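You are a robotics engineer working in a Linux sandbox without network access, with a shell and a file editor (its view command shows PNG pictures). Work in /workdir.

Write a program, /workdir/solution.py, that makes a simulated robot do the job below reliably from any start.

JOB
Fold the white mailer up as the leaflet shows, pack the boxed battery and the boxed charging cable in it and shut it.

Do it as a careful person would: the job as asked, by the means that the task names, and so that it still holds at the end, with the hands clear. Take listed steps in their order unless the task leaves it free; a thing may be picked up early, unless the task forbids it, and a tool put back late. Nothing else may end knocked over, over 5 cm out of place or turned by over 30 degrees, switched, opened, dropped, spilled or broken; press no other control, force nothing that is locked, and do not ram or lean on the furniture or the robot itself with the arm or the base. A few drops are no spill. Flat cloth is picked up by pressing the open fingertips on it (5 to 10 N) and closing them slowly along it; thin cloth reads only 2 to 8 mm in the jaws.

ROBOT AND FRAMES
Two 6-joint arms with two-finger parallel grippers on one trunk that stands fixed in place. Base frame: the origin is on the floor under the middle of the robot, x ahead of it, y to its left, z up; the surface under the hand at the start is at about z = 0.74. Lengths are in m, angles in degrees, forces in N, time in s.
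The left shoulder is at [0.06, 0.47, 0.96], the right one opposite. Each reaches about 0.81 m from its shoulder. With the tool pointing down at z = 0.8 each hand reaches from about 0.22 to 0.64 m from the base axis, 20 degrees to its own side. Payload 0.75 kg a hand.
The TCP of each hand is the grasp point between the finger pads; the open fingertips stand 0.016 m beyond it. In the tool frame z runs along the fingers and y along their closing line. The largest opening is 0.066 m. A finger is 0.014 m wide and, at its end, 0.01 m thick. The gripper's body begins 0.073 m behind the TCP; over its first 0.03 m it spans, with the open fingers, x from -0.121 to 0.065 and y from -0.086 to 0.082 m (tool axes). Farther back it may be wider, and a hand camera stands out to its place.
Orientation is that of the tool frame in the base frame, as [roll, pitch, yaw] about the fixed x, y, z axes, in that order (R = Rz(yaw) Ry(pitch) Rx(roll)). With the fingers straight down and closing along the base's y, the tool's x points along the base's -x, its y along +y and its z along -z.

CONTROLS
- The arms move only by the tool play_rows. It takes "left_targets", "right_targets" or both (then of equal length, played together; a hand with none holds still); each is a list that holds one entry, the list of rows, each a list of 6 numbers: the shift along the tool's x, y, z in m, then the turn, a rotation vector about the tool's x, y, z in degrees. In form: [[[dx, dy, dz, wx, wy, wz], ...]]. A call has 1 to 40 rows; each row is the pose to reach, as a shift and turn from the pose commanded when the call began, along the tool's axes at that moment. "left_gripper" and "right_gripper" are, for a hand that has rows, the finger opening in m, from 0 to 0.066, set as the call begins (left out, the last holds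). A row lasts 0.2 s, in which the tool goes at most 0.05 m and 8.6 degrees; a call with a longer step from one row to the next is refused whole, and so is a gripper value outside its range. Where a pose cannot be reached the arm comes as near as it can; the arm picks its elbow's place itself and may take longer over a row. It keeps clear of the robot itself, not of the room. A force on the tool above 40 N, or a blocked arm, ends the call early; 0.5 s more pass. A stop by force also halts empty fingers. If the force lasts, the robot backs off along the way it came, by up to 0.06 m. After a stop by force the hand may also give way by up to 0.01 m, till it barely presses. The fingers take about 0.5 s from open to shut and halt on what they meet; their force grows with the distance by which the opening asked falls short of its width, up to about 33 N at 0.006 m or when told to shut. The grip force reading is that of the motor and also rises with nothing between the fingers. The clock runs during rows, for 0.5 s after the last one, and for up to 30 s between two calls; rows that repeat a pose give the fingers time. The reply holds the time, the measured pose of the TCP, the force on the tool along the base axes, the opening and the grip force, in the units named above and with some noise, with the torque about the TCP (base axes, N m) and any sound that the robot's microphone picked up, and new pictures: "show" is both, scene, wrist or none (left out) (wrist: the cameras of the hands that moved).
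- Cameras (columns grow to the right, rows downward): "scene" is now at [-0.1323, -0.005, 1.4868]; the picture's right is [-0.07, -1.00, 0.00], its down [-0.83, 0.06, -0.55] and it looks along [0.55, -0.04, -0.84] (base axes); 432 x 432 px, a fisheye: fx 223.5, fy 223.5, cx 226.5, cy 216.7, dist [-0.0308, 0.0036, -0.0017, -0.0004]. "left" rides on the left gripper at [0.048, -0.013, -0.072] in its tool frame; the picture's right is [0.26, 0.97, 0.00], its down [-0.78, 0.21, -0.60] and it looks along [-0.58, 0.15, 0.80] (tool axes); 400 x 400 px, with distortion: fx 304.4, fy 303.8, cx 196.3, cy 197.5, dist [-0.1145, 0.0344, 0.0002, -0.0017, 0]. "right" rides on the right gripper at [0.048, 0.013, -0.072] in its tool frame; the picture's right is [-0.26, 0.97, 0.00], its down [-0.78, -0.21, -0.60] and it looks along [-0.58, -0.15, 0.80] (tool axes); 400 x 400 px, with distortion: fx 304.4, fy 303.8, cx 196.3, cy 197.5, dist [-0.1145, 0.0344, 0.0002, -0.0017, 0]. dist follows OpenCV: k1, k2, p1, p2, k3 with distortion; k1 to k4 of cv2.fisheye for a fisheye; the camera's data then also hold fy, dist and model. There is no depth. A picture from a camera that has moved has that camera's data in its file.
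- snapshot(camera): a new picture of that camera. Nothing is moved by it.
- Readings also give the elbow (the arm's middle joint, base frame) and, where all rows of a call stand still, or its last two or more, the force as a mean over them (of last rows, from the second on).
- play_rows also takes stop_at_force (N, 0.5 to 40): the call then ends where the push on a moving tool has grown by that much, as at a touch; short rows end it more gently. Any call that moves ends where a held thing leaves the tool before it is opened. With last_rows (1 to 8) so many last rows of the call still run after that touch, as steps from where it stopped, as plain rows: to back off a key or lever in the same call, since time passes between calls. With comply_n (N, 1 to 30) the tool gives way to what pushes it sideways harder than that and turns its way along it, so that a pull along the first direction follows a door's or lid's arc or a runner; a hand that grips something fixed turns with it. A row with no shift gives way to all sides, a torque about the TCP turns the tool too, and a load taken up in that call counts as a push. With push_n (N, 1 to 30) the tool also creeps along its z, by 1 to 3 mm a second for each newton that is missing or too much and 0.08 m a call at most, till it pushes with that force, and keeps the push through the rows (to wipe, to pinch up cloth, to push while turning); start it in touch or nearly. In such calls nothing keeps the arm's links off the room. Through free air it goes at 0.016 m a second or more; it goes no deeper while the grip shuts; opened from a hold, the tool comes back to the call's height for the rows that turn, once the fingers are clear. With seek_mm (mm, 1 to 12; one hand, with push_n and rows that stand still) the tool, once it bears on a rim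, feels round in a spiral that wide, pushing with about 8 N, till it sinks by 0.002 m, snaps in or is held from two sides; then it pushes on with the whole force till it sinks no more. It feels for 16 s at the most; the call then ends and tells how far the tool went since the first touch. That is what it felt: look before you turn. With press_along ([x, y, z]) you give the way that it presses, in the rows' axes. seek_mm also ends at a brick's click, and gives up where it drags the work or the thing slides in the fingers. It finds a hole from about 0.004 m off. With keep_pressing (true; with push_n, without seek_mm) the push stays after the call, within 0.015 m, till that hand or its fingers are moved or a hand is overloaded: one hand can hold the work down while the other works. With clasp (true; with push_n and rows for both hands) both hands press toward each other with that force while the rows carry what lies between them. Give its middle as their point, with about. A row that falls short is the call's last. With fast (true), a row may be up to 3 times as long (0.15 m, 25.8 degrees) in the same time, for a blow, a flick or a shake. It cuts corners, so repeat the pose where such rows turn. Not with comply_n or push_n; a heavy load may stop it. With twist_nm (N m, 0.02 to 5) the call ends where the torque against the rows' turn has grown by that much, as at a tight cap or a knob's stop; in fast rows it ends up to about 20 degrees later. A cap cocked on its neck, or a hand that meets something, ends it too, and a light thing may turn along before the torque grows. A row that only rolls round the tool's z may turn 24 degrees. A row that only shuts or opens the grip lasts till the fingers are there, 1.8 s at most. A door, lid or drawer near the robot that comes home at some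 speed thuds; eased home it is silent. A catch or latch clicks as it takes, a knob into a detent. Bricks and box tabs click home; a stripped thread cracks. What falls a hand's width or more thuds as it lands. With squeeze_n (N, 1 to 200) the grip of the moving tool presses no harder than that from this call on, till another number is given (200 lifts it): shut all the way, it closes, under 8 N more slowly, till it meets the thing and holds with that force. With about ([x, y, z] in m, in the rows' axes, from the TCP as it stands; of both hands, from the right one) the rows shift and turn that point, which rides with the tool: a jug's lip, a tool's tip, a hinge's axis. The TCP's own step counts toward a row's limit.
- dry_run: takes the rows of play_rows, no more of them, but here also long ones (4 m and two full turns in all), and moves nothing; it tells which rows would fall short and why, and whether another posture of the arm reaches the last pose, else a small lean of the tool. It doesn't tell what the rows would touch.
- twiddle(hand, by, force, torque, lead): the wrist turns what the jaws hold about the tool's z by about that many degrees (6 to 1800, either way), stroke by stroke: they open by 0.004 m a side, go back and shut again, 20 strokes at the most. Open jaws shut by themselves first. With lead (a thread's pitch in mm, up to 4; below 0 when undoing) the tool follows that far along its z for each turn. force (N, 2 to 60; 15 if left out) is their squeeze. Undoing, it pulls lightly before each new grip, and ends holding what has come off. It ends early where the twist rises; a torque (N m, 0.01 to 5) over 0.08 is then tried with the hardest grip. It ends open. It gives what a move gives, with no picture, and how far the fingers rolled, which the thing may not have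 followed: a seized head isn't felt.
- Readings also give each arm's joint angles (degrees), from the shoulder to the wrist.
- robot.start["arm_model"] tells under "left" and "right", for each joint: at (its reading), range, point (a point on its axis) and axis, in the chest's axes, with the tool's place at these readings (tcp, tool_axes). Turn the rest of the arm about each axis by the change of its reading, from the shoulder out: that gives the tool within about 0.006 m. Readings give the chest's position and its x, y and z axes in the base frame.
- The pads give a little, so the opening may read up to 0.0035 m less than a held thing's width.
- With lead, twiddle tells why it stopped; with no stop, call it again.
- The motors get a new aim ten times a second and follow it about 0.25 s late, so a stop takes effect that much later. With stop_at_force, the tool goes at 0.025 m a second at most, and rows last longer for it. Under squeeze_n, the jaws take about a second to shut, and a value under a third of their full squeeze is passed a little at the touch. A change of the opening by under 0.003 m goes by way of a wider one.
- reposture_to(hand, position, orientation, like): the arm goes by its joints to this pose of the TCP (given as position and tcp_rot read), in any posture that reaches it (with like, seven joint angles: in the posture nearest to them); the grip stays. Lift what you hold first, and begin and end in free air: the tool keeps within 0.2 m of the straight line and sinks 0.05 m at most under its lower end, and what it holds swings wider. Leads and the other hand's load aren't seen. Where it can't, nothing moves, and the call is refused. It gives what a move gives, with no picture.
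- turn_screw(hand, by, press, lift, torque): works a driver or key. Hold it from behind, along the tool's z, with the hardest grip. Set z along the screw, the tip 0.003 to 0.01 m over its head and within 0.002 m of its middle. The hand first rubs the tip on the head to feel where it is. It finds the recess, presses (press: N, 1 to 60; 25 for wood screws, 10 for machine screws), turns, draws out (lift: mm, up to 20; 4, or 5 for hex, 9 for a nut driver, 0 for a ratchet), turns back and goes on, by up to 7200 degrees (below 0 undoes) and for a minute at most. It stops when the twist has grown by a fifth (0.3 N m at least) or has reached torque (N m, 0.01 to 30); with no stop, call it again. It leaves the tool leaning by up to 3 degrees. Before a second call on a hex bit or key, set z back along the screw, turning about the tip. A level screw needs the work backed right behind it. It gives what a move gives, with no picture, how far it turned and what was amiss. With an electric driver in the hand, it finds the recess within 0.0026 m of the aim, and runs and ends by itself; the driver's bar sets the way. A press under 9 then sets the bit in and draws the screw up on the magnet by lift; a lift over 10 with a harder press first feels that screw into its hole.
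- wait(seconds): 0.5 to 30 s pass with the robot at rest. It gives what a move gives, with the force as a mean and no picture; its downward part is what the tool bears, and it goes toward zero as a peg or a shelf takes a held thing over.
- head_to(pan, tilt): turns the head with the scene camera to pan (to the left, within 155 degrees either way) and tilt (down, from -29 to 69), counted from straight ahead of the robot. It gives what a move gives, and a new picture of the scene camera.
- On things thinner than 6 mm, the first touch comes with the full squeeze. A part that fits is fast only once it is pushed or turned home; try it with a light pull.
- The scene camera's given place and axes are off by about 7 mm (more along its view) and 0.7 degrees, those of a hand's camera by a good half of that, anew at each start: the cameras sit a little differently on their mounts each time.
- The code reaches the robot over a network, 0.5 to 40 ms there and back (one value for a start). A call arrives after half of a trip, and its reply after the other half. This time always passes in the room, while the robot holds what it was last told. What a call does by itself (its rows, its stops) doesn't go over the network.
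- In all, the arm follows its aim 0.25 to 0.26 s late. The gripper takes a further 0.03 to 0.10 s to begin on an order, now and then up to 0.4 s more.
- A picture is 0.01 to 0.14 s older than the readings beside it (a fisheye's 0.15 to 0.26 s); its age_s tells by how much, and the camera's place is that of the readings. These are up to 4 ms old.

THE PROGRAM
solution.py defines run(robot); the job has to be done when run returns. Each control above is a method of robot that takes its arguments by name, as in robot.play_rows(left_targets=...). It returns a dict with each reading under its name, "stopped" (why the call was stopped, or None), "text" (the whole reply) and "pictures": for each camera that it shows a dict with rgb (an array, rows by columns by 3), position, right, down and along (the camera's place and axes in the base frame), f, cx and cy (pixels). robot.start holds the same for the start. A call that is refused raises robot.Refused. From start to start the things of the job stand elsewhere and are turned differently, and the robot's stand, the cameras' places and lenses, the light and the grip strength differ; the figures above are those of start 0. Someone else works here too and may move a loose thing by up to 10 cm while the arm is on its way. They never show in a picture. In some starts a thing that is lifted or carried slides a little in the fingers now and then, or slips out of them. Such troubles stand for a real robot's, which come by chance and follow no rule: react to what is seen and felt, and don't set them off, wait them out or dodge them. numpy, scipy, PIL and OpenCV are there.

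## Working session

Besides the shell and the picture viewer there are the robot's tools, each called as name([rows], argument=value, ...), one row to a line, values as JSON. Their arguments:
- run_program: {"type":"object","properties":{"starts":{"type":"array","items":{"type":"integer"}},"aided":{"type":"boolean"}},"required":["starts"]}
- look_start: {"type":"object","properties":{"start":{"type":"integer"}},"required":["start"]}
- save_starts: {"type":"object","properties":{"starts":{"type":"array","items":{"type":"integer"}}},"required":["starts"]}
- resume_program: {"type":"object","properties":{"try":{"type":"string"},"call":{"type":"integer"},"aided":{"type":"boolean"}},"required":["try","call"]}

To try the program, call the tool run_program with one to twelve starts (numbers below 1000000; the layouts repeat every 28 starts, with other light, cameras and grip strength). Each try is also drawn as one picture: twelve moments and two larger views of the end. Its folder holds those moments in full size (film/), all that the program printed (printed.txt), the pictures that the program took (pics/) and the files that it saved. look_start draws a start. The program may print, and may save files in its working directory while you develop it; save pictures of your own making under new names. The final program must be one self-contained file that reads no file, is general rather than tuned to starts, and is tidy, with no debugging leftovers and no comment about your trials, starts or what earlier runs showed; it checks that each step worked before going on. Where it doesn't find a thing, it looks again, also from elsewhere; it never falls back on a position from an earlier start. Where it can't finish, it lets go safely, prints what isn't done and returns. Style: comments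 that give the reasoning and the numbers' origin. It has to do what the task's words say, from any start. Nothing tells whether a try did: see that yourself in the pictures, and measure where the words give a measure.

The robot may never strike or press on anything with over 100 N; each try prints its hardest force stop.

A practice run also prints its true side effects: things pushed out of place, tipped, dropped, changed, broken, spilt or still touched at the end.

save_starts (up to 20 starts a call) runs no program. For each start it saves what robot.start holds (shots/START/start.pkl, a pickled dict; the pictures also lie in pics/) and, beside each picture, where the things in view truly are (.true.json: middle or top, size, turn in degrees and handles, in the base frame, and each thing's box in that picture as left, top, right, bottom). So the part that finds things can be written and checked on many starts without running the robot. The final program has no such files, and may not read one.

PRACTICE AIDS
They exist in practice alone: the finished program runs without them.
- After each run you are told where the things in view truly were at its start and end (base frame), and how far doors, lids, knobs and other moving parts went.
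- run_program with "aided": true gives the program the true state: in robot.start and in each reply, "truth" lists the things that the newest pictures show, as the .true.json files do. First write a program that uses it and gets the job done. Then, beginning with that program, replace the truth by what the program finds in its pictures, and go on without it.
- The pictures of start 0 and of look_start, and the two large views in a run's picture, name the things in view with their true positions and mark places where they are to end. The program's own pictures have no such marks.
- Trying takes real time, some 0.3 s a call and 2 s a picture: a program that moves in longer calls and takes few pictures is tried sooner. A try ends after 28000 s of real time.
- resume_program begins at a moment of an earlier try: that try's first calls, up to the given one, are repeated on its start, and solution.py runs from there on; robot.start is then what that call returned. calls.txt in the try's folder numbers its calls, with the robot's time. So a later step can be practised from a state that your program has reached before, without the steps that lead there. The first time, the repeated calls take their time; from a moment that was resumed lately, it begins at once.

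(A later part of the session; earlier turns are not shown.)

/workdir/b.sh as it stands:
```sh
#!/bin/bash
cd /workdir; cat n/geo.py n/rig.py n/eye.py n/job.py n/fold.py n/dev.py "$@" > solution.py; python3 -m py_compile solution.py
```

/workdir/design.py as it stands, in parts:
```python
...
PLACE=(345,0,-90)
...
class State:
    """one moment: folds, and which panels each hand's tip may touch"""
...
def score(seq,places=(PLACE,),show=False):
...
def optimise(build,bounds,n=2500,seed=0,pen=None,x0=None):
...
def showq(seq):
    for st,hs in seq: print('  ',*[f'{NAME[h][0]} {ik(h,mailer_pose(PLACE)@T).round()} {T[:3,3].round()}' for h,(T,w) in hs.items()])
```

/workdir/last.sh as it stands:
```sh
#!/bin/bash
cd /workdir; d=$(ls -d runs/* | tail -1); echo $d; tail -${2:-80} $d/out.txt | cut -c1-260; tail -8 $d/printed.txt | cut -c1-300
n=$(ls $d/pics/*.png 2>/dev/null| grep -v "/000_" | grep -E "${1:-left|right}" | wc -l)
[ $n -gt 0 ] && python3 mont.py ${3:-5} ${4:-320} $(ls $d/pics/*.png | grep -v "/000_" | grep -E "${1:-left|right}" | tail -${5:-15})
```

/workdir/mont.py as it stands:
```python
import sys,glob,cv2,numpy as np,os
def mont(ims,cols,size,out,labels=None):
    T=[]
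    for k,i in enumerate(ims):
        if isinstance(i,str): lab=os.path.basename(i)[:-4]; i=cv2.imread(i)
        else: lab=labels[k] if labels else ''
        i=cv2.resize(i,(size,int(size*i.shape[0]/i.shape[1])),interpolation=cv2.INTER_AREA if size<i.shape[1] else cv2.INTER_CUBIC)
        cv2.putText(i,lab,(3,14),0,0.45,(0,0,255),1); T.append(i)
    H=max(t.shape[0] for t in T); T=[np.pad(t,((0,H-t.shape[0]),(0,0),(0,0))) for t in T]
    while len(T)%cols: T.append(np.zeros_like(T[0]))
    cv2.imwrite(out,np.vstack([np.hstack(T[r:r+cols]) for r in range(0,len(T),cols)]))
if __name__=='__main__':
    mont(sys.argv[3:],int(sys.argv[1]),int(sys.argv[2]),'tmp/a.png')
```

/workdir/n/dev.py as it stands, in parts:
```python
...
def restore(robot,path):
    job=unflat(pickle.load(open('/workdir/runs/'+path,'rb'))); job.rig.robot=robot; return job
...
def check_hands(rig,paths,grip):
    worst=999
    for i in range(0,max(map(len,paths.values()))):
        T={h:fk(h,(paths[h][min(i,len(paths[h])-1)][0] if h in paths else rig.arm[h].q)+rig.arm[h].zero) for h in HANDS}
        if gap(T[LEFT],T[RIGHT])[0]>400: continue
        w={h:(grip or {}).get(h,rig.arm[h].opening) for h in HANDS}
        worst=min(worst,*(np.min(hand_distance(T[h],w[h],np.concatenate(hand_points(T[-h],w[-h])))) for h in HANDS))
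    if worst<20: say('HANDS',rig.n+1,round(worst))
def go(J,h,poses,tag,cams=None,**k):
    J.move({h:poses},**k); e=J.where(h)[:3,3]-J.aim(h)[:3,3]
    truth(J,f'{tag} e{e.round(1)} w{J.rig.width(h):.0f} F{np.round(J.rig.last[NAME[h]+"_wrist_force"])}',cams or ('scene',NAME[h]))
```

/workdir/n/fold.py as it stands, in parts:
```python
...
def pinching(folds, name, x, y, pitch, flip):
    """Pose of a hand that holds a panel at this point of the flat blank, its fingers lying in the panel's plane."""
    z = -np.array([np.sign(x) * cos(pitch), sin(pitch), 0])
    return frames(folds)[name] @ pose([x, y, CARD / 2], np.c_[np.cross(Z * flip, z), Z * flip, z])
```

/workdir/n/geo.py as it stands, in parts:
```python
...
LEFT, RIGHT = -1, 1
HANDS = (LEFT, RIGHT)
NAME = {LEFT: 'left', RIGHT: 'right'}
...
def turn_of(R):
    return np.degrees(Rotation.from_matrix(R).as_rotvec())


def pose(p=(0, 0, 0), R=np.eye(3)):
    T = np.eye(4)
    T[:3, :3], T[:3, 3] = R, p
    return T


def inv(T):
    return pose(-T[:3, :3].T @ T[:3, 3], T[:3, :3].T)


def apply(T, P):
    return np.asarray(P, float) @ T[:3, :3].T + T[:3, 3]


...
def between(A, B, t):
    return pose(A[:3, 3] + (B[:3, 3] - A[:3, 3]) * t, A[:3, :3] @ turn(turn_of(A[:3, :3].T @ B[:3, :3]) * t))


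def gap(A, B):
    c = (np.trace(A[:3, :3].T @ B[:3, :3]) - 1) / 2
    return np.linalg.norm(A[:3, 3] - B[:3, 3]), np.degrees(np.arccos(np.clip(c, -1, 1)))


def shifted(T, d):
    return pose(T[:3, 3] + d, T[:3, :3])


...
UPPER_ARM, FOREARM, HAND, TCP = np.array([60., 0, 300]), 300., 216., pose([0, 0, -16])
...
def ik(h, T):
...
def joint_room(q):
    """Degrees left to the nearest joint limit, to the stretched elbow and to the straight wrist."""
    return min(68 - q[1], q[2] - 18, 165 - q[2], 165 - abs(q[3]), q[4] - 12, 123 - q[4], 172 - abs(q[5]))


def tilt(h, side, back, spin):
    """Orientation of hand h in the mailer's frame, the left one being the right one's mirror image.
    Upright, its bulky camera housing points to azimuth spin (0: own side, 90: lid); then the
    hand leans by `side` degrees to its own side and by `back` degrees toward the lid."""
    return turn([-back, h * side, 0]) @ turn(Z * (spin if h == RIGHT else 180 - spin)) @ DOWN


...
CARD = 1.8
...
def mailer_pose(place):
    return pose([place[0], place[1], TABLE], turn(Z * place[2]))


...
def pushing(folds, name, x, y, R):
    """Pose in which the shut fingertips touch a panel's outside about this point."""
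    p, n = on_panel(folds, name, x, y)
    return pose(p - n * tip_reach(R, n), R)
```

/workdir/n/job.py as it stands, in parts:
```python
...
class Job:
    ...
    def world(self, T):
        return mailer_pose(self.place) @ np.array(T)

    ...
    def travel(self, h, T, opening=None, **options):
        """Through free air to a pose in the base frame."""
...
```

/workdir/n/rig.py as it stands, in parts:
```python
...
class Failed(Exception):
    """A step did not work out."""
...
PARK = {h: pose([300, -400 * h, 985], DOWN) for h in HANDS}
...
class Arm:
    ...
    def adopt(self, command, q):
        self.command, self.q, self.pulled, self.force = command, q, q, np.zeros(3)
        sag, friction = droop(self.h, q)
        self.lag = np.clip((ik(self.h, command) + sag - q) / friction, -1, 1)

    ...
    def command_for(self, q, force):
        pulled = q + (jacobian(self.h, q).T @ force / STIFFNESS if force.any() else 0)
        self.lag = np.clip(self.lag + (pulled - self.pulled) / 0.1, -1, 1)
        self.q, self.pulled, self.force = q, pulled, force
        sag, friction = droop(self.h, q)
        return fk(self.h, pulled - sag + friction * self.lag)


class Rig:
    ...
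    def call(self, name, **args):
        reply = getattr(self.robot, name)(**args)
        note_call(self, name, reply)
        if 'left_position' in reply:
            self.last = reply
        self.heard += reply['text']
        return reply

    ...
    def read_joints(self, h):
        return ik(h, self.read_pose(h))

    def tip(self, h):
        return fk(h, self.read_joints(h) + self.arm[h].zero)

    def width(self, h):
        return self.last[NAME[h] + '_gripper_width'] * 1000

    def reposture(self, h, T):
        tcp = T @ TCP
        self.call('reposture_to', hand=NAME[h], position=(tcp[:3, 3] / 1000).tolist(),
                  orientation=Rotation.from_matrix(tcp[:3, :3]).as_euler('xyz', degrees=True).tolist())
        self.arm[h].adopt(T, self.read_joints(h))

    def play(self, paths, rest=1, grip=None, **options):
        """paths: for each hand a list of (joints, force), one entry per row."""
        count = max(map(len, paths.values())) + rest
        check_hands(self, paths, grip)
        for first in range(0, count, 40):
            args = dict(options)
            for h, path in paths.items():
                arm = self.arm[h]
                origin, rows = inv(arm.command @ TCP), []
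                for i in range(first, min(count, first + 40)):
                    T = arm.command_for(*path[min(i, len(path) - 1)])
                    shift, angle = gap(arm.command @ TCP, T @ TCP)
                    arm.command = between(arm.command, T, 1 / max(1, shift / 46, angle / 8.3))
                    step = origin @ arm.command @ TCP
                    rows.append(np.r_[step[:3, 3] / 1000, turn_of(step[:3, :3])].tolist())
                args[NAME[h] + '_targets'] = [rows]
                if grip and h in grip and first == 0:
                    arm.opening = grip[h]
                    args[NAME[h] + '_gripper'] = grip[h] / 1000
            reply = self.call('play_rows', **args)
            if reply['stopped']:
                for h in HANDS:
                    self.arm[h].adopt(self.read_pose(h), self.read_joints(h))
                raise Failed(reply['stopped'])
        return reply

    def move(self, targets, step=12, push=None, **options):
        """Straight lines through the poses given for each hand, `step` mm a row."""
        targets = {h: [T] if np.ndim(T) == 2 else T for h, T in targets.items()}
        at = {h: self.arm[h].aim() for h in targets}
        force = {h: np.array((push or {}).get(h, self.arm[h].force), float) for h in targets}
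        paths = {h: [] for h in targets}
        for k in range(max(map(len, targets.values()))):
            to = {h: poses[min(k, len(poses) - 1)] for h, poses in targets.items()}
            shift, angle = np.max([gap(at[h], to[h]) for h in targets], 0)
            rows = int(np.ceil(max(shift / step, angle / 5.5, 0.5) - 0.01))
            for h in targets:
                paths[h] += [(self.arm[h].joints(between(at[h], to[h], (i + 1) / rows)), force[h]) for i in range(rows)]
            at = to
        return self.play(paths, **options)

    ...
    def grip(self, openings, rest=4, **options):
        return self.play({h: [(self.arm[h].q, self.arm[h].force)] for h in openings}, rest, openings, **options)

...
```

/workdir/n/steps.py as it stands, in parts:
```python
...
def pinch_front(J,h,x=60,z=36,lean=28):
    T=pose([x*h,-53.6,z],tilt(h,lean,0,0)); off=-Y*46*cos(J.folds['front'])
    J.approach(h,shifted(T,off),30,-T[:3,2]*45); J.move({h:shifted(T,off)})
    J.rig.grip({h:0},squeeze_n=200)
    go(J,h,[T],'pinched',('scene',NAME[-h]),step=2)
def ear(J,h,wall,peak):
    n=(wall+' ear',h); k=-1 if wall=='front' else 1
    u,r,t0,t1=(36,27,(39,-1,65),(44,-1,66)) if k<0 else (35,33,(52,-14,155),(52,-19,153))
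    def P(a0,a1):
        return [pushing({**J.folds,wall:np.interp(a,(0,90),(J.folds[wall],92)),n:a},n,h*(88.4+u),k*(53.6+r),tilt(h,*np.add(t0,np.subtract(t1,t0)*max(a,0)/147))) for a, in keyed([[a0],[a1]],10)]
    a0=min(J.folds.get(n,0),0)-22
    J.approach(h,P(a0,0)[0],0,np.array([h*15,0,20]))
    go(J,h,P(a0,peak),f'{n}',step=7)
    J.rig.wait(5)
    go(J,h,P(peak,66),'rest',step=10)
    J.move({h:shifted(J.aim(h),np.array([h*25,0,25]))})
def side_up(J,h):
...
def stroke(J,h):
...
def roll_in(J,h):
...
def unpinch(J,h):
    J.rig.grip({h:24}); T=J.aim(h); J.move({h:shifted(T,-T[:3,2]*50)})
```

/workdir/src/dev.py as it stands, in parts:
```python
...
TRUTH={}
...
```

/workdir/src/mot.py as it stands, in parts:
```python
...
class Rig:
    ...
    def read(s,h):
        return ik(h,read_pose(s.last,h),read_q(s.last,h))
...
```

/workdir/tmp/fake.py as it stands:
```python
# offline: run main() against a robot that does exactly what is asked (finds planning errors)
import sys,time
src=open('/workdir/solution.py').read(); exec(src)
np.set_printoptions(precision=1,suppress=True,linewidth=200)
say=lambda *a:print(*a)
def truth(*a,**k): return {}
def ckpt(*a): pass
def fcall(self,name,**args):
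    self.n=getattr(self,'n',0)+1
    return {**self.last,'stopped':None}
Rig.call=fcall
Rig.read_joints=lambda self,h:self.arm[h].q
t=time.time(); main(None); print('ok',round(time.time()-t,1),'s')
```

```bash
cd /workdir; export OMP_NUM_THREADS=1; cat > n/e9.py <<'E'
def main(robot):
    J=restore(robot,'062_start5/ck_left.pkl'); g=J.rig; h=RIGHT
    pinch_front(J,LEFT,52,38,30); h=RIGHT
    ear(J,h,'back',160); ear(J,h,'front',154)
    ckpt(J,'ears')
    side_up(J,h)
    ckpt(J,'up')
    if J.folds['outer',h]<25: return
    stroke(J,h); roll_in(J,h)
    J.folds.update({(k,h):90 for k in ('outer','top','inner','front ear','back ear')})
    unpinch(J,LEFT); truth(J,'unpinched')
    ckpt(J,'tray')
E
sed -i "s/go(J,h,P(a0,peak),f'{n}',step=7)/go(J,h,P(a0,peak),f'{n}',('scene','left','right'),step=7)/; s/go(J,h,P(peak,66),'rest',step=10)/go(J,h,P(peak,66),'rest',('scene','left','right'),step=10)/" n/steps.py
./b.sh n/steps.py n/e9.py; sed -i "s/^def truth(\*a,\*\*k): return {}/def truth(*a,**k): return {}/" tmp/fake.py; python3 tmp/fake.py
```

```text
catch ('inner', 1) 5.0 [-7. -0. -5.]
ok 4.9 s
```

resume_program(try="runs/062_start5", call=205, aided=true)

```text
start 5: the program ran to its end; ended at 531 s after 79 calls; force stops 0; side effects: spares box front is still touched; spares box right inner is still touched; picture: runs/065_start5/film.png
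truly, at the start (base frame, m): white mailer middle [0.304, -0.008, 0.741], turned -81.0 degrees; boxed battery middle [0.323, -0.343, 0.748], turned 127.0 degrees; white mailer inside top [0.308, -0.008, 0.742], turned -81.0 degrees; boxed charging cable middle [0.296, 0.302, 0.749], turned 161.0 degrees; white mailer right outer wall middle [0.321, -0.127, 0.741], turned to -0.0 degrees (shut 90.0, open 0.0); white mailer right wall top middle [0.326, -0.158, 0.741], turned to 0.0 degrees (shut 90.0, open 0.0); white mailer right inner wall middle [0.331, -0.188, 0.741], turned to 0.0 degrees (shut 90.0, open 0.0); white mailer right back ear middle [0.4, -0.107, 0.741], turned to 0.0 degrees (shut 90.0, open 0.0); white mailer right front ear middle [0.24, -0.131, 0.741], turned to -0.0 degrees (shut 90.0, open 0.0); white mailer back wall middle [0.385, 0.004, 0.741], turned to -0.0 degrees (shut 90.0, open 0.0); white mailer front wall middle [0.222, -0.02, 0.741], turned to 0.0 degrees (shut 90.0, open 0.0); white mailer right lid wing middle [0.483, -0.087, 0.741], turned to 0.0 degrees (shut 90.0, open 0.0); white mailer left back ear middle [0.367, 0.114, 0.741], turned to 0.0 degrees (shut 90.0, open 0.0); white mailer left outer wall middle [0.286, 0.111, 0.741], turned to -0.0 degrees (shut 90.0, open 0.0); white mailer left wall top middle [0.281, 0.141, 0.741], turned to 0.0 degrees (shut 90.0, open 0.0); white mailer left inner wall middle [0.277, 0.172, 0.741], turned to 0.0 degrees (shut 90.0, open 0.0)
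truly, at the end (base frame, m): white mailer middle [0.336, 0.0, 0.741], turned -88.0 degrees; boxed battery middle [0.323, -0.343, 0.748], turned 127.0 degrees; white mailer inside top [0.34, 0.0, 0.742], turned -88.0 degrees; boxed charging cable middle [0.296, 0.302, 0.749], turned 161.0 degrees; white mailer right inner wall middle [0.338, -0.066, 0.777], turned to 34.3 degrees (shut 90.0, open 0.0); white mailer right outer wall middle [0.338, -0.091, 0.77], turned to 90.3 degrees (shut 90.0, open 0.0); white mailer right wall top middle [0.338, -0.088, 0.798], turned to 102.0 degrees (shut 90.0, open 0.0); white mailer left inner wall middle [0.333, 0.086, 0.771], turned to 89.9 degrees (shut 90.0, open 0.0); white mailer front wall middle [0.282, -0.002, 0.77], turned to 89.8 degrees (shut 90.0, open 0.0); white mailer back wall middle [0.391, 0.002, 0.77], turned to 85.7 degrees (shut 90.0, open 0.0); white mailer lid middle [0.397, 0.002, 0.851], turned to 0.4 degrees (shut 90.0, open 0.0); white mailer left lid wing middle [0.393, 0.106, 0.852], turned to 1.2 degrees (shut 90.0, open 0.0); white mailer tuck flap middle [0.402, 0.002, 0.929], turned to -0.0 degrees (shut 90.0, open 0.0); mailer leaflet middle [0.766, 0.013, 0.873], turned -90.0 degrees
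truly, parts that move: white mailer right outer wall turns from 90 (shut) to 0 (open) degrees: -0 at the start, -0.1 to 90.5 on the way, 90.3 at the end; white mailer right wall top turns from 90 (shut) to 0 (open) degrees: 0 at the start, -0.6 to 102 on the way, 102 at the end; white mailer right inner wall turns from 90 (shut) to 0 (open) degrees: 0 at the start, 0 to 34.4 on the way, 34.3 at the end; white mailer right back ear turns from 90 (shut) to 0 (open) degrees: 0 at the start, -10.1 to 149.4 on the way, 89.3 at the end; white mailer right front ear turns from 90 (shut) to 0 (open) degrees: -0 at the start, -0 to 149.4 on the way, 89.5 at the end; white mailer back wall turns from 90 (shut) to 0 (open) degrees: -0 at the start, -0 to 91.9 on the way, 85.7 at the end; white mailer front wall turns from 90 (shut) to 0 (open) degrees: 0 at the start, 0 to 89.9 on the way, 89.8 at the end; white mailer right lid wing turns from 90 (shut) to 0 (open) degrees: 0 at the start, 0 to 0.1 on the way, 0 at the end
```

```bash
cd /workdir; ./last.sh xxx 40
```

```text
runs/065_start5
T 224 rest e[ 0.7 -0.7 -0.9] w0 F[-2.  1. -8.] moved [ 1.  -0.4 -0.1] Rbe=87
T 230 ('front ear', 1) e[ 1.1  1.  -1.1] w0 F[4. 1. 4.] moved [ 0.4 -0.2  0.8] Rfe=148
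T 235 rest e[ 0.2 -0.2 -0.4] w0 F[  8.   7. -10.] moved [ 0.  -0.1 -0.1] Rfe=87
CKPT ears call 236 t 461.6
catch ('inner', 1) 1.9 [ 4.6  0.1 -0.5]
T 241 pass1 moved [0.1 0.3 0.1] Rt=14 Ri=23
T 243 pass2 moved [-0.   0.1  0.1] Ri=6
T 246 62 e[ 1.2  0.2 -1.1] w0 F[2. 1. 4.] moved [0.3 0.2 0.2] Ro=9 Rt=11 Ri=30
T 249 up e[ 2.6  1.1 -2.4] w0 F[ -8. -10.   7.] moved [0.3 0.1 0. ] Rfe=90 Rbe=91 Ro=90 Rt=17
T 253 back e[-0.1  0.   0.5] w0 F[ 8.  8. -8.] moved [ 0.1  0.  -0.1] Rfe=87 Rbe=87 Ro=49 Rt=6 Ri=14
CKPT up call 253 t 493.4
T 258 stop e[ 0.8  0.1 -0.4] w0 F[ -8. -13.   2.] moved [-0.1 -0.1  0.1] Rfe=90 Rbe=90 Ro=90 Rt=7 Ri=15
T 261 s1 e[-6.5 -3.6 -2.5] w0 F[ -6. -17.   3.] moved [-0.4 -0.3 -0.2] Ro=90 Rt=45 Ri=26
T 264 s2 e[-5.7 -3.8 -5.2] w0 F[ -3. -12.   9.] moved [-0.3 -0.3 -0.2] Rt=92 Ri=16
T 267 s3 e[-4.1 -3.6 -4.7] w0 F[ 5. 10. 19.] moved [-0.3 -0.  -0.3] Ro=89 Rt=99 Ri=15
T 271 free e[0.2 0.6 0.7] w0 F[10. 12. -4.] moved [-0.  -0.1  0.4] Rbe=87 Ro=51 Rt=56
T 274 open e[0.3 0.1 1.7] w42 F[ 8.  9. -4.] moved [ 0.  0. -0.] 
T 277 arc e[ 0.6 -0.5  0.1] w42 F[ -7. -10.   4.] moved [ 0.2  0.  -0. ] Rbe=89 Ro=89 Rt=79 Ri=17
T 280 d e[-1.  -1.   1.6] w42 F[ -8. -16.   4.] moved [0.3 0.3 0.2] Ro=90 Rt=80 Ri=19
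T 283 e e[-1.   1.   2.7] w42 F[ -7. -18.   7.] moved [0.5 0.4 0.2] Rt=102 Ri=30
call 284 ['stopped in row 3 (right hand): the held thing left the tool; the commanded pose is now the measured one']
line 859, in main
    stroke(J,h); roll_in(J,h)
                 ~~~~~~~^^^^^
  File "solution.py", line 842, in roll_in
    go(J,h,[straddle(h,88,18,0,0)],'centre',step=4,push={h:0*Z})
    ~~^^^^^^^^^^^^^^^^^^^^^^^^^^^^^^^^^^^^^^^^^^^^^^^^^^^^^^^^^^
  File "solution.py", line 786, in go
    J.move({h:poses},**k); e=J.where(h)[:3,3]-J.aim(h)[:3,3]
    ~~~~~~^^^^^^^^^^^^^^^
  File "solution.py", line 599, in move
    return self.rig.move({h: self.world(T) for h, T in targets.items()}, **options)
           ~~~~~~~~~~~~~^^^^^^^^^^^^^^^^^^^^^^^^^^^^^^^^^^^^^^^^^^^^^^^^^^^^^^^^^^^
  File "solution.py", line 369, in move
    return self.play(paths, **options)
           ~~~~~~~~~^^^^^^^^^^^^^^^^^^
  File "solution.py", line 353, in play
    raise Failed(reply['stopped'])
<run_path>.Failed: stopped in row 3 (right hand): the held thing left the tool; the commanded pose is now the measured one
```

```bash
cd /workdir; export OMP_NUM_THREADS=1
python3 - <<'E'
import pickle
L=pickle.load(open('runs/065_start5/log.pkl','rb'))
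print(L[-1]['r']['text']); print(L[-1]['r'].keys()); print(L[-2]['r']['text'])
E
```

```text
time_s: 531.1
left_position: [0.277, 0.0567, 0.7935]
left_tcp_rot: [179.0, -29.8, -89.6]
left_wrist_force: [-4.1, 3.2, 0.0]
left_torque: [0.0, -0.34, 0.26]
left_gripper_width: 0.0016
left_grasp_force: 33.6
left_joint angles: [55.0, 27.7, 0.0, 112.7, 50.5, 22.6, 100.7]
left_elbow: [0.1716, 0.314, 1.1978]
right_position: [0.3298, -0.0654, 0.7788]
right_tcp_rot: [-176.2, -6.1, 3.4]
right_wrist_force: [-5.7, -9.1, -0.9]
right_torque: [0.24, -0.21, 0.08]
right_gripper_width: 0.0418
right_grasp_force: 0.0
right_joint angles: [57.4, 37.0, 0.0, 91.4, -3.9, 45.0, -123.6]
right_elbow: [0.1807, -0.2815, 1.1649]
right joints allow a turn about the tool's z of: [300.0, -50.0]
chest position: [0.0001, -0.0, 0.96]
chest axes: [[1.0, 0.0, 0.0], [0.0, 1.0, 0.0], [0.0, 0.0, 1.0]]
head pan, tilt: [0.1, 56.1]
stopped in row 3 (right hand): the held thing left the tool; the commanded pose is now the measured one
dict_keys(['stopped', 'text', 'time_s', 'left_position', 'left_tcp_rot', 'left_wrist_force', 'left_torque', 'left_gripper_width', 'left_grasp_force', 'left_joint angles', 'left_elbow', 'right_position', 'right_tcp_rot', 'right_wrist_force', 'right_torque', 'right_gripper_width', 'right_grasp_force', 'right_joint angles', 'right_elbow', "right joints allow a turn about the tool's z of", 'chest position', 'chest axes', 'head pan, tilt', 'stopped in row 3 (right hand)', 'truth', 'pictures'])
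taken
```

```bash
cd /workdir; export OMP_NUM_THREADS=1; python3 - <<'E'
s=open('n/rig.py').read()
a=s.index('    def reposture'); b=s.index('    def move(')
s=s[:a]+'''    def reposture(self, h, T):
        tcp = T @ TCP
        self.call('reposture_to', hand=NAME[h], position=(tcp[:3, 3] / 1000).tolist(), like=list(self.last[NAME[h] + '_joint angles']),
                  orientation=Rotation.from_matrix(tcp[:3, :3]).as_euler('xyz', degrees=True).tolist())
        self.arm[h].adopt(T, self.read_joints(h))

    def play(self, paths, rest=1, grip=None, **options):
        """paths: for each hand a list of (joints, force), one entry per row."""
        count, first = max(map(len, paths.values())) + rest, 0
        check_hands(self, paths, grip)
        while first < count:
            args, last = dict(options), min(count, first + 40)
            states = {h: [dict(vars(self.arm[h]))] for h in HANDS}
            for h, path in paths.items():
                arm = self.arm[h]
                origin, rows = inv(arm.command @ TCP), []
                for i in range(first, last):
                    T = arm.command_for(*path[min(i, len(path) - 1)])
                    shift, angle = gap(arm.command @ TCP, T @ TCP)
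                    arm.command = between(arm.command, T, 1 / max(1, shift / 46, angle / 8.3))
                    step = origin @ arm.command @ TCP
                    rows.append(np.r_[step[:3, 3] / 1000, turn_of(step[:3, :3])].tolist())
                    states[h].append(dict(vars(arm)))
                args[NAME[h] + '_targets'] = [rows]
                if grip and h in grip and first == 0:
                    args[NAME[h] + '_gripper'] = grip[h] / 1000
            reply = self.call('play_rows', **args)
            if reply['stopped']:
                row = re.search(r'row (\\d+)', reply['stopped'])
                row, harmless = int(row[1]) if row else last - first, 'left the tool' in reply['stopped']
                for h in HANDS:
                    state = states[h][int(np.clip(row if harmless else row - 4, 0, len(states[h]) - 1))]
                    say('before',h,self.tip(h)[:3,3])
                    self.reposture(h, state['command'])
                    say('after',h,self.tip(h)[:3,3])
                    vars(self.arm[h]).update(state)
                last = first + row
            for h in grip or ():
                self.arm[h].opening = grip[h]
            if reply['stopped'] and not harmless:
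                raise Failed(reply['stopped'])
            first = last
        return reply

'''+s[b:]
open('n/rig.py','w').write(s)
g=open('n/geo.py').read()
if 'import re\n' not in g: open('n/geo.py','w').write('import re\n\n'+g)
E
cat > n/e9.py <<'E'
def main(robot):
    J=restore(robot,'065_start5/ck_up.pkl'); g=J.rig; h=RIGHT
    stroke(J,h); roll_in(J,h)
    J.folds.update({(k,h):90 for k in ('outer','top','inner','front ear','back ear')})
    unpinch(J,LEFT); truth(J,'unpinched')
    ckpt(J,'tray')
E
./b.sh n/steps.py n/e9.py; python3 tmp/fake.py
```

```text
ok 0.6 s
```

resume_program(try="runs/065_start5", call=253, aided=true)

```text
start 5: the program ran to its end; ended at 548 s after 50 calls; force stops 0; side effects: none; picture: runs/066_start5/film.png
truly, at the start (base frame, m): white mailer middle [0.304, -0.008, 0.741], turned -81.0 degrees; boxed battery middle [0.323, -0.343, 0.748], turned 127.0 degrees; white mailer inside top [0.308, -0.008, 0.742], turned -81.0 degrees; boxed charging cable middle [0.296, 0.302, 0.749], turned 161.0 degrees; white mailer right outer wall middle [0.321, -0.127, 0.741], turned to -0.0 degrees (shut 90.0, open 0.0); white mailer right wall top middle [0.326, -0.158, 0.741], turned to 0.0 degrees (shut 90.0, open 0.0); white mailer right inner wall middle [0.331, -0.188, 0.741], turned to 0.0 degrees (shut 90.0, open 0.0); white mailer right back ear middle [0.4, -0.107, 0.741], turned to 0.0 degrees (shut 90.0, open 0.0); white mailer right front ear middle [0.24, -0.131, 0.741], turned to -0.0 degrees (shut 90.0, open 0.0); white mailer back wall middle [0.385, 0.004, 0.741], turned to -0.0 degrees (shut 90.0, open 0.0); white mailer front wall middle [0.222, -0.02, 0.741], turned to 0.0 degrees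 (shut 90.0, open 0.0); white mailer right lid wing middle [0.483, -0.087, 0.741], turned to 0.0 degrees (shut 90.0, open 0.0); white mailer left back ear middle [0.367, 0.114, 0.741], turned to 0.0 degrees (shut 90.0, open 0.0); white mailer left outer wall middle [0.286, 0.111, 0.741], turned to -0.0 degrees (shut 90.0, open 0.0); white mailer left wall top middle [0.281, 0.141, 0.741], turned to 0.0 degrees (shut 90.0, open 0.0); white mailer left inner wall middle [0.277, 0.172, 0.741], turned to 0.0 degrees (shut 90.0, open 0.0)
truly, at the end (base frame, m): white mailer middle [0.335, -0.001, 0.741], turned -89.0 degrees; boxed battery middle [0.323, -0.343, 0.748], turned 127.0 degrees; white mailer inside top [0.339, -0.001, 0.742], turned -89.0 degrees; boxed charging cable middle [0.296, 0.302, 0.749], turned 161.0 degrees; white mailer right wall top middle [0.337, -0.09, 0.799], turned to 91.0 degrees (shut 90.0, open 0.0); white mailer left wall top middle [0.333, 0.087, 0.799], turned to 89.4 degrees (shut 90.0, open 0.0); white mailer left front ear middle [0.303, 0.087, 0.769], turned to 89.5 degrees (shut 90.0, open 0.0); white mailer right outer wall middle [0.337, -0.092, 0.77], turned to 89.5 degrees (shut 90.0, open 0.0); white mailer right front ear middle [0.307, -0.091, 0.769], turned to 89.5 degrees (shut 90.0, open 0.0); white mailer left inner wall middle [0.333, 0.084, 0.771], turned to 89.9 degrees (shut 90.0, open 0.0); white mailer left outer wall middle [0.333, 0.09, 0.77], turned to 89.5 degrees (shut 90.0, open 0.0); white mailer lid middle [0.397, 0.0, 0.851], turned to 0.4 degrees (shut 90.0, open 0.0); white mailer front wall middle [0.281, -0.003, 0.77], turned to 89.2 degrees (shut 90.0, open 0.0); white mailer left lid wing middle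 [0.394, 0.104, 0.852], turned to 1.2 degrees (shut 90.0, open 0.0); white mailer back wall middle [0.391, 0.0, 0.77], turned to 85.6 degrees (shut 90.0, open 0.0); white mailer tuck flap middle [0.402, 0.0, 0.929], turned to -0.0 degrees (shut 90.0, open 0.0)
truly, parts that move: white mailer right outer wall turns from 90 (shut) to 0 (open) degrees: -0 at the start, -0.1 to 90.5 on the way, 89.5 at the end; white mailer right wall top turns from 90 (shut) to 0 (open) degrees: 0 at the start, -0.6 to 102.1 on the way, 91 at the end; white mailer right inner wall turns from 90 (shut) to 0 (open) degrees: 0 at the start, 0 to 103.9 on the way, 89.5 at the end; white mailer right back ear turns from 90 (shut) to 0 (open) degrees: 0 at the start, -10.2 to 149 on the way, 89.3 at the end; white mailer right front ear turns from 90 (shut) to 0 (open) degrees: -0 at the start, -0 to 148.7 on the way, 89.5 at the end; white mailer back wall turns from 90 (shut) to 0 (open) degrees: -0 at the start, -0 to 85.7 on the way, 85.6 at the end; white mailer front wall turns from 90 (shut) to 0 (open) degrees: 0 at the start, 0 to 89.7 on the way, 89.2 at the end; white mailer right lid wing turns from 90 (shut) to 0 (open) degrees: 0 at the start, 0 to 0.1 on the way, 0 at the end
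```

```bash
cd /workdir; ./last.sh xxx 22
```

```text
runs/066_start5
T 261 s1 e[-5.2 -2.9 -2.3] w0 F[ -5. -16.   3.] moved [-0.1 -0.1 -0.1] Rfe=91 Ro=90 Rt=43 Ri=26
T 264 s2 e[-4.6 -3.4 -5. ] w0 F[ -3. -14.   8.] moved [-0.4 -0.2 -0.2] Rfe=90 Rt=94 Ri=14
T 267 s3 e[-3.5 -3.  -4.7] w0 F[ 4.  5. 18.] moved [-0.5 -0.3 -0.1] Ro=89 Rt=99
T 271 free e[0.3 0.7 1.2] w0 F[ 9. 12. -4.] moved [ 0.4 -0.   0.1] Rfe=87 Rbe=87 Ro=51 Rt=56
T 274 open e[0.6 0.5 1. ] w42 F[10. 10. -4.] moved [0.2 0.  0. ] 
T 277 arc e[ 0.6 -0.1  0.3] w42 F[ -6. -11.   5.] moved [-0.1 -0.1 -0. ] Rfe=89 Rbe=89 Ro=89 Rt=79 Ri=16
T 280 d e[-0.8 -1.2  1.8] w42 F[-10. -16.   5.] moved [0.  0.3 0.1] Ro=90 Rt=80 Ri=18
T 283 e e[-0.9  1.4  2.8] w42 F[ -8. -18.   6.] moved [ 0.3  0.3 -0. ] Rt=102 Ri=30
call 284 ['stopped in row 3 (right hand): the held thing left the tool; the commanded pose is now the measured one']
before -1 [279.   48.5 778. ]
after -1 [279.   48.5 778. ]
before 1 [332.1 -73.4 761.6]
after 1 [332.1 -81.6 760.3]
T 289 centre e[-0.8 -0.3  1.5] w42 F[ 5. 11. -7.] moved [-0.9 -0.7 -0.6] Ri=52
CKPT centre1 call 289 t 534.4
T 291 shut 5.6 moved [ 0.6 -0.5  0.1] Ro=90 Rt=76 Ri=104
T 293 eased 6.6 moved [-0.3 -0.7 -0.1] 
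call 294 ['heard: click, click']
T 296 down e[-0.5 -0.3 -3. ] w7 F[4. 7. 9.] moved [-0.1  0.3 -0.1] Rt=91 Ri=90
T 300 up e[0.  1.2 1.4] w24 F[-1. -1. -9.] moved [-0.  0. -0.] 
T 303 unpinched moved [ 0.  -0.2  0.1] 
CKPT tray call 303 t 548.3
```

```bash
cd /workdir; export OMP_NUM_THREADS=1
python3 - <<'E'
import json
t=json.load(open('shots/5/pics/000_scene.true.json'))
t=t if isinstance(t,list) else t['things']
for x in t:
    if 'boxed' in x['name'] or 'inside' in x['name'] or 'lid' in x['name'] or 'tuck' in x['name'] or x['name']=='white mailer': print(x)
print([x['name'] for x in t if 'mailer' not in x['name']])
E
cat > tmp/d14.py <<'E'
exec(open('design.py').read())
h=RIGHT; n=('wing',h)
base={'front':90,'back':87,**{(k,s):90 for k in ('outer','top','inner','front ear','back ear') for s in HANDS},('wing',-h):86}
ang=(-20,40,90,125,160)
S=[State({**base,n:a},{h:[n],-h:['front']}) for a in ang]
def build(x):
    out=[]
    anchor=(pose([-x[6],-53.6,38],tilt(-h,x[7],0,0)),2)
    for a,s in zip(ang,S):
        t=max(a,0)/160; R=tilt(h,*(np.array(x[:3])*(1-t)+np.array(x[3:6])*t))
        out.append((s,{h:(pushing(s.folds,n,82.3+35,111.6+x[8],R),0),-h:anchor}))
    return out
for b in ((-60,60),(40,130),(130,230),(-130,-50)):
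    x=optimise(build,[(20,85),(-30,30),b,(20,85),(-50,10),b,(22,50),(-5,20),(48,66)],n=1100); showq(build(x)[::2])
E
python3 tmp/d14.py | cut -c1-200
```

```text
{'name': 'white mailer', 'centre': [0.304, -0.008, 0.741], 'size': [0.181, 0.107, 0.002], 'yaw': -81.0, 'tilt': 0, 'foot_top_z': [0.74, 0.742], 'box': [194, 163, 246, 196]}
{'name': 'boxed battery', 'centre': [0.323, -0.343, 0.748], 'size': [0.052, 0.084, 0.016], 'yaw': 127.0, 'tilt': 0, 'foot_top_z': [0.74, 0.756], 'box': [291, 159, 315, 182]}
{'name': 'white mailer inside', 'top': [0.308, -0.008, 0.742], 'size': [0.142, 0.081], 'yaw': -81.0}
{'name': 'boxed charging cable', 'centre': [0.296, 0.302, 0.749], 'size': [0.046, 0.08, 0.018], 'yaw': 161.0, 'tilt': 0, 'foot_top_z': [0.74, 0.758], 'box': [129, 178, 152, 195]}
{'name': 'white mailer right lid wing', 'centre': [0.483, -0.087, 0.741], 'handles': [[0.496, -0.105, 0.741]], 'moves': 'turns', 'axis': [-0.99, -0.15, 0.0], 'pivot': [0.477, -0.066, 0.741], 'now': 0.0, 'shut_open': [90.0, 0.0], 'box': [229, 134, 243, 151]}
['boxed battery', 'boxed charging cable']
best 0.23 [31, 30, 16, 66, -25, 36, 22, 3, 65]
   lfing*@0=0.8 rfing:lid@4=1.6 rtip:lid@4=1.7 hands@4=1.8 rfing*@0=1.9 lbody:('wing', -1)@0=2.1 lq@0=2.1
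   r [28. 45. 66. 41. 85. 92.] [111.  83. 123.] l [ 62.  40.  82.   2.  56. 151.] [-22. -54.  38.]
   r [ 35.  21. 115.  80.  40.  34.] [ 90.  25. 126.] l [ 62.  40.  82.   2.  56. 151.] [-22. -54.  38.]
   r [ 42.  27. 123. 143.  46. -39.] [ 53.  38. 125.] l [ 62.  40.  82.   2.  56. 151.] [-22. -54.  38.]
best 0.23 [66, 30, 75, 64, -22, 76, 23, 2, 63]
   lfing*@0=0.8 rfing*@0=1.6 hands@4=1.6 rtip:lid@4=1.8 rfing:lid@4=2.0 lq@0=2.0 rtable@0=2.1 lbody:('wing', -1)@0=2.1 rq@0=2.1
   r [21. 47. 85. 74. 81. -1.] [111.  84. 120.] l [ 62.  40.  81.   1.  57. 152.] [-23. -54.  38.]
   r [ 31.  27. 118.  99.  52. -36.] [ 88.  25. 124.] l [ 62.  40.  81.   1.  57. 152.] [-23. -54.  38.]
   r [ 41.  27. 121. 137.  42. -72.] [ 52.  41. 123.] l [ 62.  40.  81.   1.  57. 152.] [-23. -54.  38.]
best 0.23 [39, 30, 183, 60, -15, 171, 22, 2, 62]
   lfing*@0=0.8 hands@4=1.7 rtip:lid@4=1.8 rfing*@0=1.8 rfing:lid@4=1.8 lq@0=2.0
   r [ 26.  44.  72.  49.  81. -83.] [111.  84. 119.] l [ 62.  41.  81.   1.  57. 152.] [-22. -54.  38.]
   r [  33.   24.  111.   75.   45. -109.] [ 88.  25. 123.] l [ 62.  41.  81.   1.  57. 152.] [-22. -54.  38.]
   r [  40.   25.  118.  120.   37. -149.] [ 53.  38. 122.] l [ 62.  41.  81.   1.  57. 152.] [-22. -54.  38.]
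best 0.22 [73, 30, -69, 69, -23, -107, 22, 3, 66]
   lfing*@0=0.8 rfing*@0=1.4 hands@4=1.7 rtip:lid@4=1.7 rfing:lid@4=1.9 rq@0=2.0 rtable@0=2.1 lbody:('wing', -1)@0=2.1 lq@0=2.1
   r [ 20.  48.  87.  80.  84. 136.] [112.  80. 124.] l [ 62.  40.  82.   2.  56. 151.] [-22. -54.  38.]
   r [ 30.  29. 119. 105.  58. 123.] [ 86.  25. 127.] l [ 62.  40.  82.   2.  56. 151.] [-22. -54.  38.]
   r [ 40.  29. 122. 139.  49. 108.] [ 52.  41. 126.] l [ 62.  40.  82.   2.  56. 151.] [-22. -54.  38.]
```

```bash
cd /workdir; export OMP_NUM_THREADS=1; cat > tmp/d15.py <<'E'
exec(open('design.py').read())
h=RIGHT
base={'front':90,'back':87,**{(k,s):90 for k in ('outer','top','inner','front ear','back ear') for s in HANDS},('wing',-h):86,('wing',h):86}
K=((0,0),(-4,30),(-8,60),(-10,95))
S=[State({**base,'lid':l,'tuck':t},{h:['tuck']}) for l,t in K]
for flip in (1,-1):
  for pitch,x in ((90,30),(70,45),(50,55),(30,58),(10,58)):
    seq=[(s,{h:(pinching(s.folds,'tuck',x,215.5+22,pitch,flip),2)}) for s in S]
    print(flip,pitch,[ (ik(h,mailer_pose(PLACE)@hs[h][0]).round().astype(int).tolist()) for s,hs in seq[::3]],[round(joint_room(ik(h,mailer_pose(PLACE)@hs[h][0]))) for s,hs in seq])
    score(seq,show=True)
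print('closing')
for spin in (90,-90,0,180):
  for side in (0,12,25):
    out=[]
    for y,z,back in ((45,185,0),(45,152,0),(-10,115,0),(-30,80,-18),(-35,62,0)):
        q=ik(h,mailer_pose(PLACE)@pose([10,y,z],tilt(h,side,back,spin))); out.append((round(joint_room(q)),int(q[5])))
    print(spin,side,out)
E
python3 tmp/d15.py | cut -c1-200
```

```text
1 90 [[51, 51, 32, 2, 99, -39], [74, 42, 93, -96, 73, 44]] [14, 34, 37, 26]
   rfing*@2=0.8 rq@0=1.4
1 70 [[44, 31, 70, 18, 68, -50], [68, 33, 114, -123, 61, 65]] [37, 27, 16, 35]
   rfing*@2=0.8 rfing:('wing', 1)@3=1.1 rq@2=1.6
1 50 [[38, 24, 90, 44, 50, -75], [57, 29, 125, -160, 59, 87]] [38, 9, -3, 5]
   rfing:('wing', 1)@3=-0.5 rq@2=-0.3 rfing*@2=0.8 rtip:('wing', 1)@3=1.6 rtip:lid@1=2.2
1 30 [[32, 24, 102, 79, 49, -110], [44, 30, 126, 161, 62, 105]] [37, 21, 19, 4]
   rfing:('wing', 1)@3=-0.4 rq@3=0.4 rtip:('wing', 1)@3=0.7 rfing*@2=0.8
1 10 [[30, 31, 108, 106, 63, -137], [33, 35, 116, 129, 70, 120]] [35, 4, 12, 33]
   rfing:('wing', 1)@3=-0.7 rq@1=0.4 rtip:('wing', 1)@3=0.8 rfing*@2=0.8 rfing:lid@0=1.9
-1 90 [[51, 51, 32, 2, 99, 141], [74, 42, 93, -96, 73, -136]] [14, 17, -1, 26]
   rq@2=-0.1 rfing*@2=0.8
-1 70 [[44, 31, 70, 18, 68, 130], [68, 33, 114, -123, 61, -115]] [37, 27, 15, 35]
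   rfing*@2=0.8 rfing:('wing', 1)@3=1.1 rq@2=1.5
-1 50 [[38, 24, 90, 44, 50, 105], [57, 29, 125, -160, 59, -93]] [38, 9, -3, 5]
   rfing:('wing', 1)@3=-0.5 rq@2=-0.3 rfing*@2=0.8 rtip:('wing', 1)@3=1.6 rtip:lid@1=2.2
-1 30 [[32, 24, 102, 79, 49, 70], [44, 30, 126, 161, 62, -75]] [37, 24, 26, 4]
   rfing:('wing', 1)@3=-0.4 rq@3=0.4 rtip:('wing', 1)@3=0.7 rfing*@2=0.8
-1 10 [[30, 31, 108, 106, 63, 43], [33, 35, 116, 129, 70, -60]] [37, 39, 37, 33]
   rfing:('wing', 1)@3=-0.7 rtip:('wing', 1)@3=0.8 rfing*@2=0.8 rfing:lid@0=1.9
closing
90 0 [(16, 54), (19, 54), (26, 59), (31, 77), (25, 61)]
90 12 [(30, 50), (29, 49), (34, 53), (27, 77), (32, 54)]
90 25 [(38, 40), (36, 38), (31, 39), (7, 74), (21, 36)]
-90 0 [(16, -125), (19, -125), (26, -120), (31, -102), (25, -118)]
-90 12 [(30, -129), (29, -130), (34, -126), (27, -102), (32, -125)]
-90 25 [(33, -139), (31, -141), (31, -140), (7, -105), (21, -143)]
0 0 [(16, 144), (19, 144), (23, 149), (4, 167), (21, 151)]
0 12 [(30, 140), (29, 139), (29, 143), (4, 167), (28, 144)]
0 25 [(38, 130), (36, 128), (31, 129), (7, 164), (21, 126)]
180 0 [(16, -35), (19, -35), (26, -30), (31, -12), (25, -28)]
180 12 [(30, -39), (29, -40), (34, -36), (27, -12), (32, -35)]
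180 25 [(38, -49), (36, -51), (31, -50), (7, -15), (21, -53)]
```

```bash
cd /workdir; export OMP_NUM_THREADS=1; cat >> n/steps.py <<'E'
def pack(J,h,name,width,x):
    g=J.rig; t=truth(J,'item')[name]
    grasp=pose([0,0,4.5],tilt(h,0,-12,-90))
    c=np.array(t['centre'])*1000+[*J.bias[:2],0]
    T=max((mailer_pose([c[0],c[1],t['yaw']+a])@grasp for a in (0,180)),key=lambda T:joint_room(ik(h,T)))
    J.travel(h,shifted(T,Z*45),66)
    g.move({h:T},step=8)
    g.grip({h:0},squeeze_n=25); say('width',g.width(h),np.round(g.last[NAME[h]+'_wrist_force']))
    g.move({h:shifted(T,Z*110)},show='wrist')
    P=shifted(grasp,[h*x,2.5,CARD])
    J.travel(h,J.world(shifted(P,[0,-12,85])),0)
    go(J,h,[shifted(P,[0,-12,85])],'over')
    go(J,h,[shifted(P,[0,0,60]),shifted(P,Z*8),P],'in',step=7)
    g.grip({h:width+7})
    go(J,h,[shifted(P,[0,-3,26])],'out',step=7)
    t=TRUTH[name]; say(name,apply(inv(mailer_pose(J.place)),np.array(t['centre'])*1000+[*J.bias[:2],0]),t['yaw']-J.place[2])
    return P
def shove(J,h,P,name):
    g=J.rig; g.grip({h:0})
    A=shifted(P,[-h*46,0,2]); B=shifted(P,[-h*8,0,2])
    go(J,h,[shifted(A,[0,-3,24]),A,B],'shoved',step=6)
    J.move({h:[shifted(B,[-h*5,0,0]),shifted(B,[-h*5,-15,90])]})
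    t=TRUTH[name]; say(name,apply(inv(mailer_pose(J.place)),np.array(t['centre'])*1000+[*J.bias[:2],0]),t['yaw']-J.place[2])
def items(J):
    J.travel(LEFT,PARK[LEFT])
    P=pack(J,RIGHT,'boxed battery',52,20); shove(J,RIGHT,P,'boxed battery'); J.travel(RIGHT,PARK[RIGHT])
    P=pack(J,LEFT,'boxed charging cable',46,24); J.move({LEFT:shifted(P,[0,-15,90])}); J.travel(LEFT,PARK[LEFT])
E
cat > n/e9.py <<'E'
def main(robot):
    J=restore(robot,'066_start5/ck_tray.pkl'); g=J.rig
    J.travel(RIGHT,PARK[RIGHT])
    items(J); truth(J,'packed')
    ckpt(J,'packed')
E
./b.sh n/steps.py n/e9.py
```

```text
(no output)
```

resume_program(try="runs/066_start5", call=303, aided=true)

```text
start 5: the program ran to its end; ended at 641 s after 45 calls; force stops 0; side effects: none; picture: runs/067_start5/film.png
truly, at the start (base frame, m): white mailer middle [0.304, -0.008, 0.741], turned -81.0 degrees; boxed battery middle [0.323, -0.343, 0.748], turned 127.0 degrees; white mailer inside top [0.308, -0.008, 0.742], turned -81.0 degrees; boxed charging cable middle [0.296, 0.302, 0.749], turned 161.0 degrees; white mailer right outer wall middle [0.321, -0.127, 0.741], turned to -0.0 degrees (shut 90.0, open 0.0); white mailer right wall top middle [0.326, -0.158, 0.741], turned to 0.0 degrees (shut 90.0, open 0.0); white mailer right inner wall middle [0.331, -0.188, 0.741], turned to 0.0 degrees (shut 90.0, open 0.0); white mailer right back ear middle [0.4, -0.107, 0.741], turned to 0.0 degrees (shut 90.0, open 0.0); white mailer right front ear middle [0.24, -0.131, 0.741], turned to -0.0 degrees (shut 90.0, open 0.0); white mailer back wall middle [0.385, 0.004, 0.741], turned to -0.0 degrees (shut 90.0, open 0.0); white mailer front wall middle [0.222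, -0.02, 0.741], turned to 0.0 degrees (shut 90.0, open 0.0); white mailer right lid wing middle [0.483, -0.087, 0.741], turned to 0.0 degrees (shut 90.0, open 0.0); white mailer left back ear middle [0.367, 0.114, 0.741], turned to 0.0 degrees (shut 90.0, open 0.0); white mailer left outer wall middle [0.286, 0.111, 0.741], turned to -0.0 degrees (shut 90.0, open 0.0); white mailer left wall top middle [0.281, 0.141, 0.741], turned to 0.0 degrees (shut 90.0, open 0.0); white mailer left inner wall middle [0.277, 0.172, 0.741], turned to 0.0 degrees (shut 90.0, open 0.0)
truly, at the end (base frame, m): white mailer middle [0.335, -0.001, 0.741], turned -89.0 degrees; boxed battery middle [0.34, -0.049, 0.75], turned -87.0 degrees; white mailer inside top [0.339, -0.001, 0.742], turned -89.0 degrees; boxed charging cable middle [0.337, 0.025, 0.751], turned 92.0 degrees; replacement screen middle [0.305, -0.533, 0.754], turned -90.0 degrees; folded blue t-shirt middle [0.405, 0.546, 0.769], turned -89.0 degrees; folded blue t-shirt middle [0.411, 0.538, 0.749], turned -91.0 degrees; pressure plate middle [0.465, -0.533, 0.757], turned -90.0 degrees; purple phone middle [0.305, -0.625, 0.757], turned -90.0 degrees; white mailer right lid wing middle [0.399, -0.104, 0.852], turned to 0.0 degrees (shut 90.0, open 0.0); phone board middle [0.385, -0.625, 0.746], turned -90.0 degrees; white mailer left lid wing middle [0.394, 0.104, 0.852], turned to 1.2 degrees (shut 90.0, open 0.0); foam pad middle [0.465, -0.625, 0.755], turned -90.0 degrees; white mailer right inner wall middle [0.337, -0.088, 0.77], turned to 89.4 degrees (shut 90.0, open 0.0); white mailer left inner wall middle [0.333, 0.084, 0.771], turned to 89.9 degrees (shut 90.0, open 0.0); bed pad middle [0.305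, -0.717, 0.755], turned -90.0 degrees
truly, parts that move: white mailer right outer wall turns from 90 (shut) to 0 (open) degrees: -0 at the start, -0 to 90.5 on the way, 89.5 at the end; white mailer right wall top turns from 90 (shut) to 0 (open) degrees: 0 at the start, 0 to 102.1 on the way, 90.9 at the end; white mailer right inner wall turns from 90 (shut) to 0 (open) degrees: 0 at the start, 0 to 103.9 on the way, 89.4 at the end; white mailer right back ear turns from 90 (shut) to 0 (open) degrees: 0 at the start, 0 to 91.6 on the way, 89.4 at the end; white mailer right front ear turns from 90 (shut) to 0 (open) degrees: -0 at the start, -0 to 91 on the way, 89.5 at the end; white mailer back wall turns from 90 (shut) to 0 (open) degrees: -0 at the start, -0 to 85.7 on the way, 85.6 at the end; white mailer front wall turns from 90 (shut) to 0 (open) degrees: 0 at the start, 0 to 89.7 on the way, 89.2 at the end; white mailer right lid wing turns from 90 (shut) to 0 (open) degrees: 0 at the start, 0 to 0 on the way, 0 at the end
```

```bash
cd /workdir; ./last.sh 'left|right' 30 4 300 12
```

```text
runs/067_start5
T 306 item moved [ 0.1  0.2 -0.2] Lw=1 Rfe=90 Ro=90 Rt=91
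width 50.9 [-4. -2.  4.]
T 315 over e[ 0.3  0.2 -1. ] w51 F[1. 4. 4.] moved [-0.  -0.2  0.1] front=89 back=86 Lbe=89 Lt=89 Li=90 Ri=89
T 318 in e[ 2.   0.7 -0. ] w51 F[-2. -1.  6.] moved [ 0. -0. -0.] Lfe=90
T 322 out e[ 1.3 -0.3 -0.2] w59 F[ 6. 10. -8.] moved [ 0. -0.  0.] 
boxed battery [22.8  3.4 10. ] 0.8045476493490753
T 326 shoved e[-0.5  0.4  1.1] w0 F[ 8. 19. -7.] moved [ 0. -0.  0.] 
boxed battery [46.8  3.9 10. ] 1.804547636333865
  T 329 item ? tuck=-0 Lw=1 Li=90 Rw=0
width 44.4 [1. 2. 6.]
T 338 over e[-0.2  0.8 -0.5] w44 F[ 1. -3.  6.] moved [-0.  -0.1  0. ] Lo=90 Rbe=89
T 341 in e[-0.7  0.2  0.2] w44 F[ 0. -2.  8.] moved [-0.  0. -0.] 
T 345 out e[-1.8 -1.  -1.4] w54 F[ 6. -9. -8.] moved [ 0.   0.1 -0. ] 
boxed charging cable [-26.3   2.4  11. ] 180.80454763183724
  T 348 packed ? Lw=1 Li=90 Rw=0 Ri=89
CKPT packed call 348 t 641.2
```

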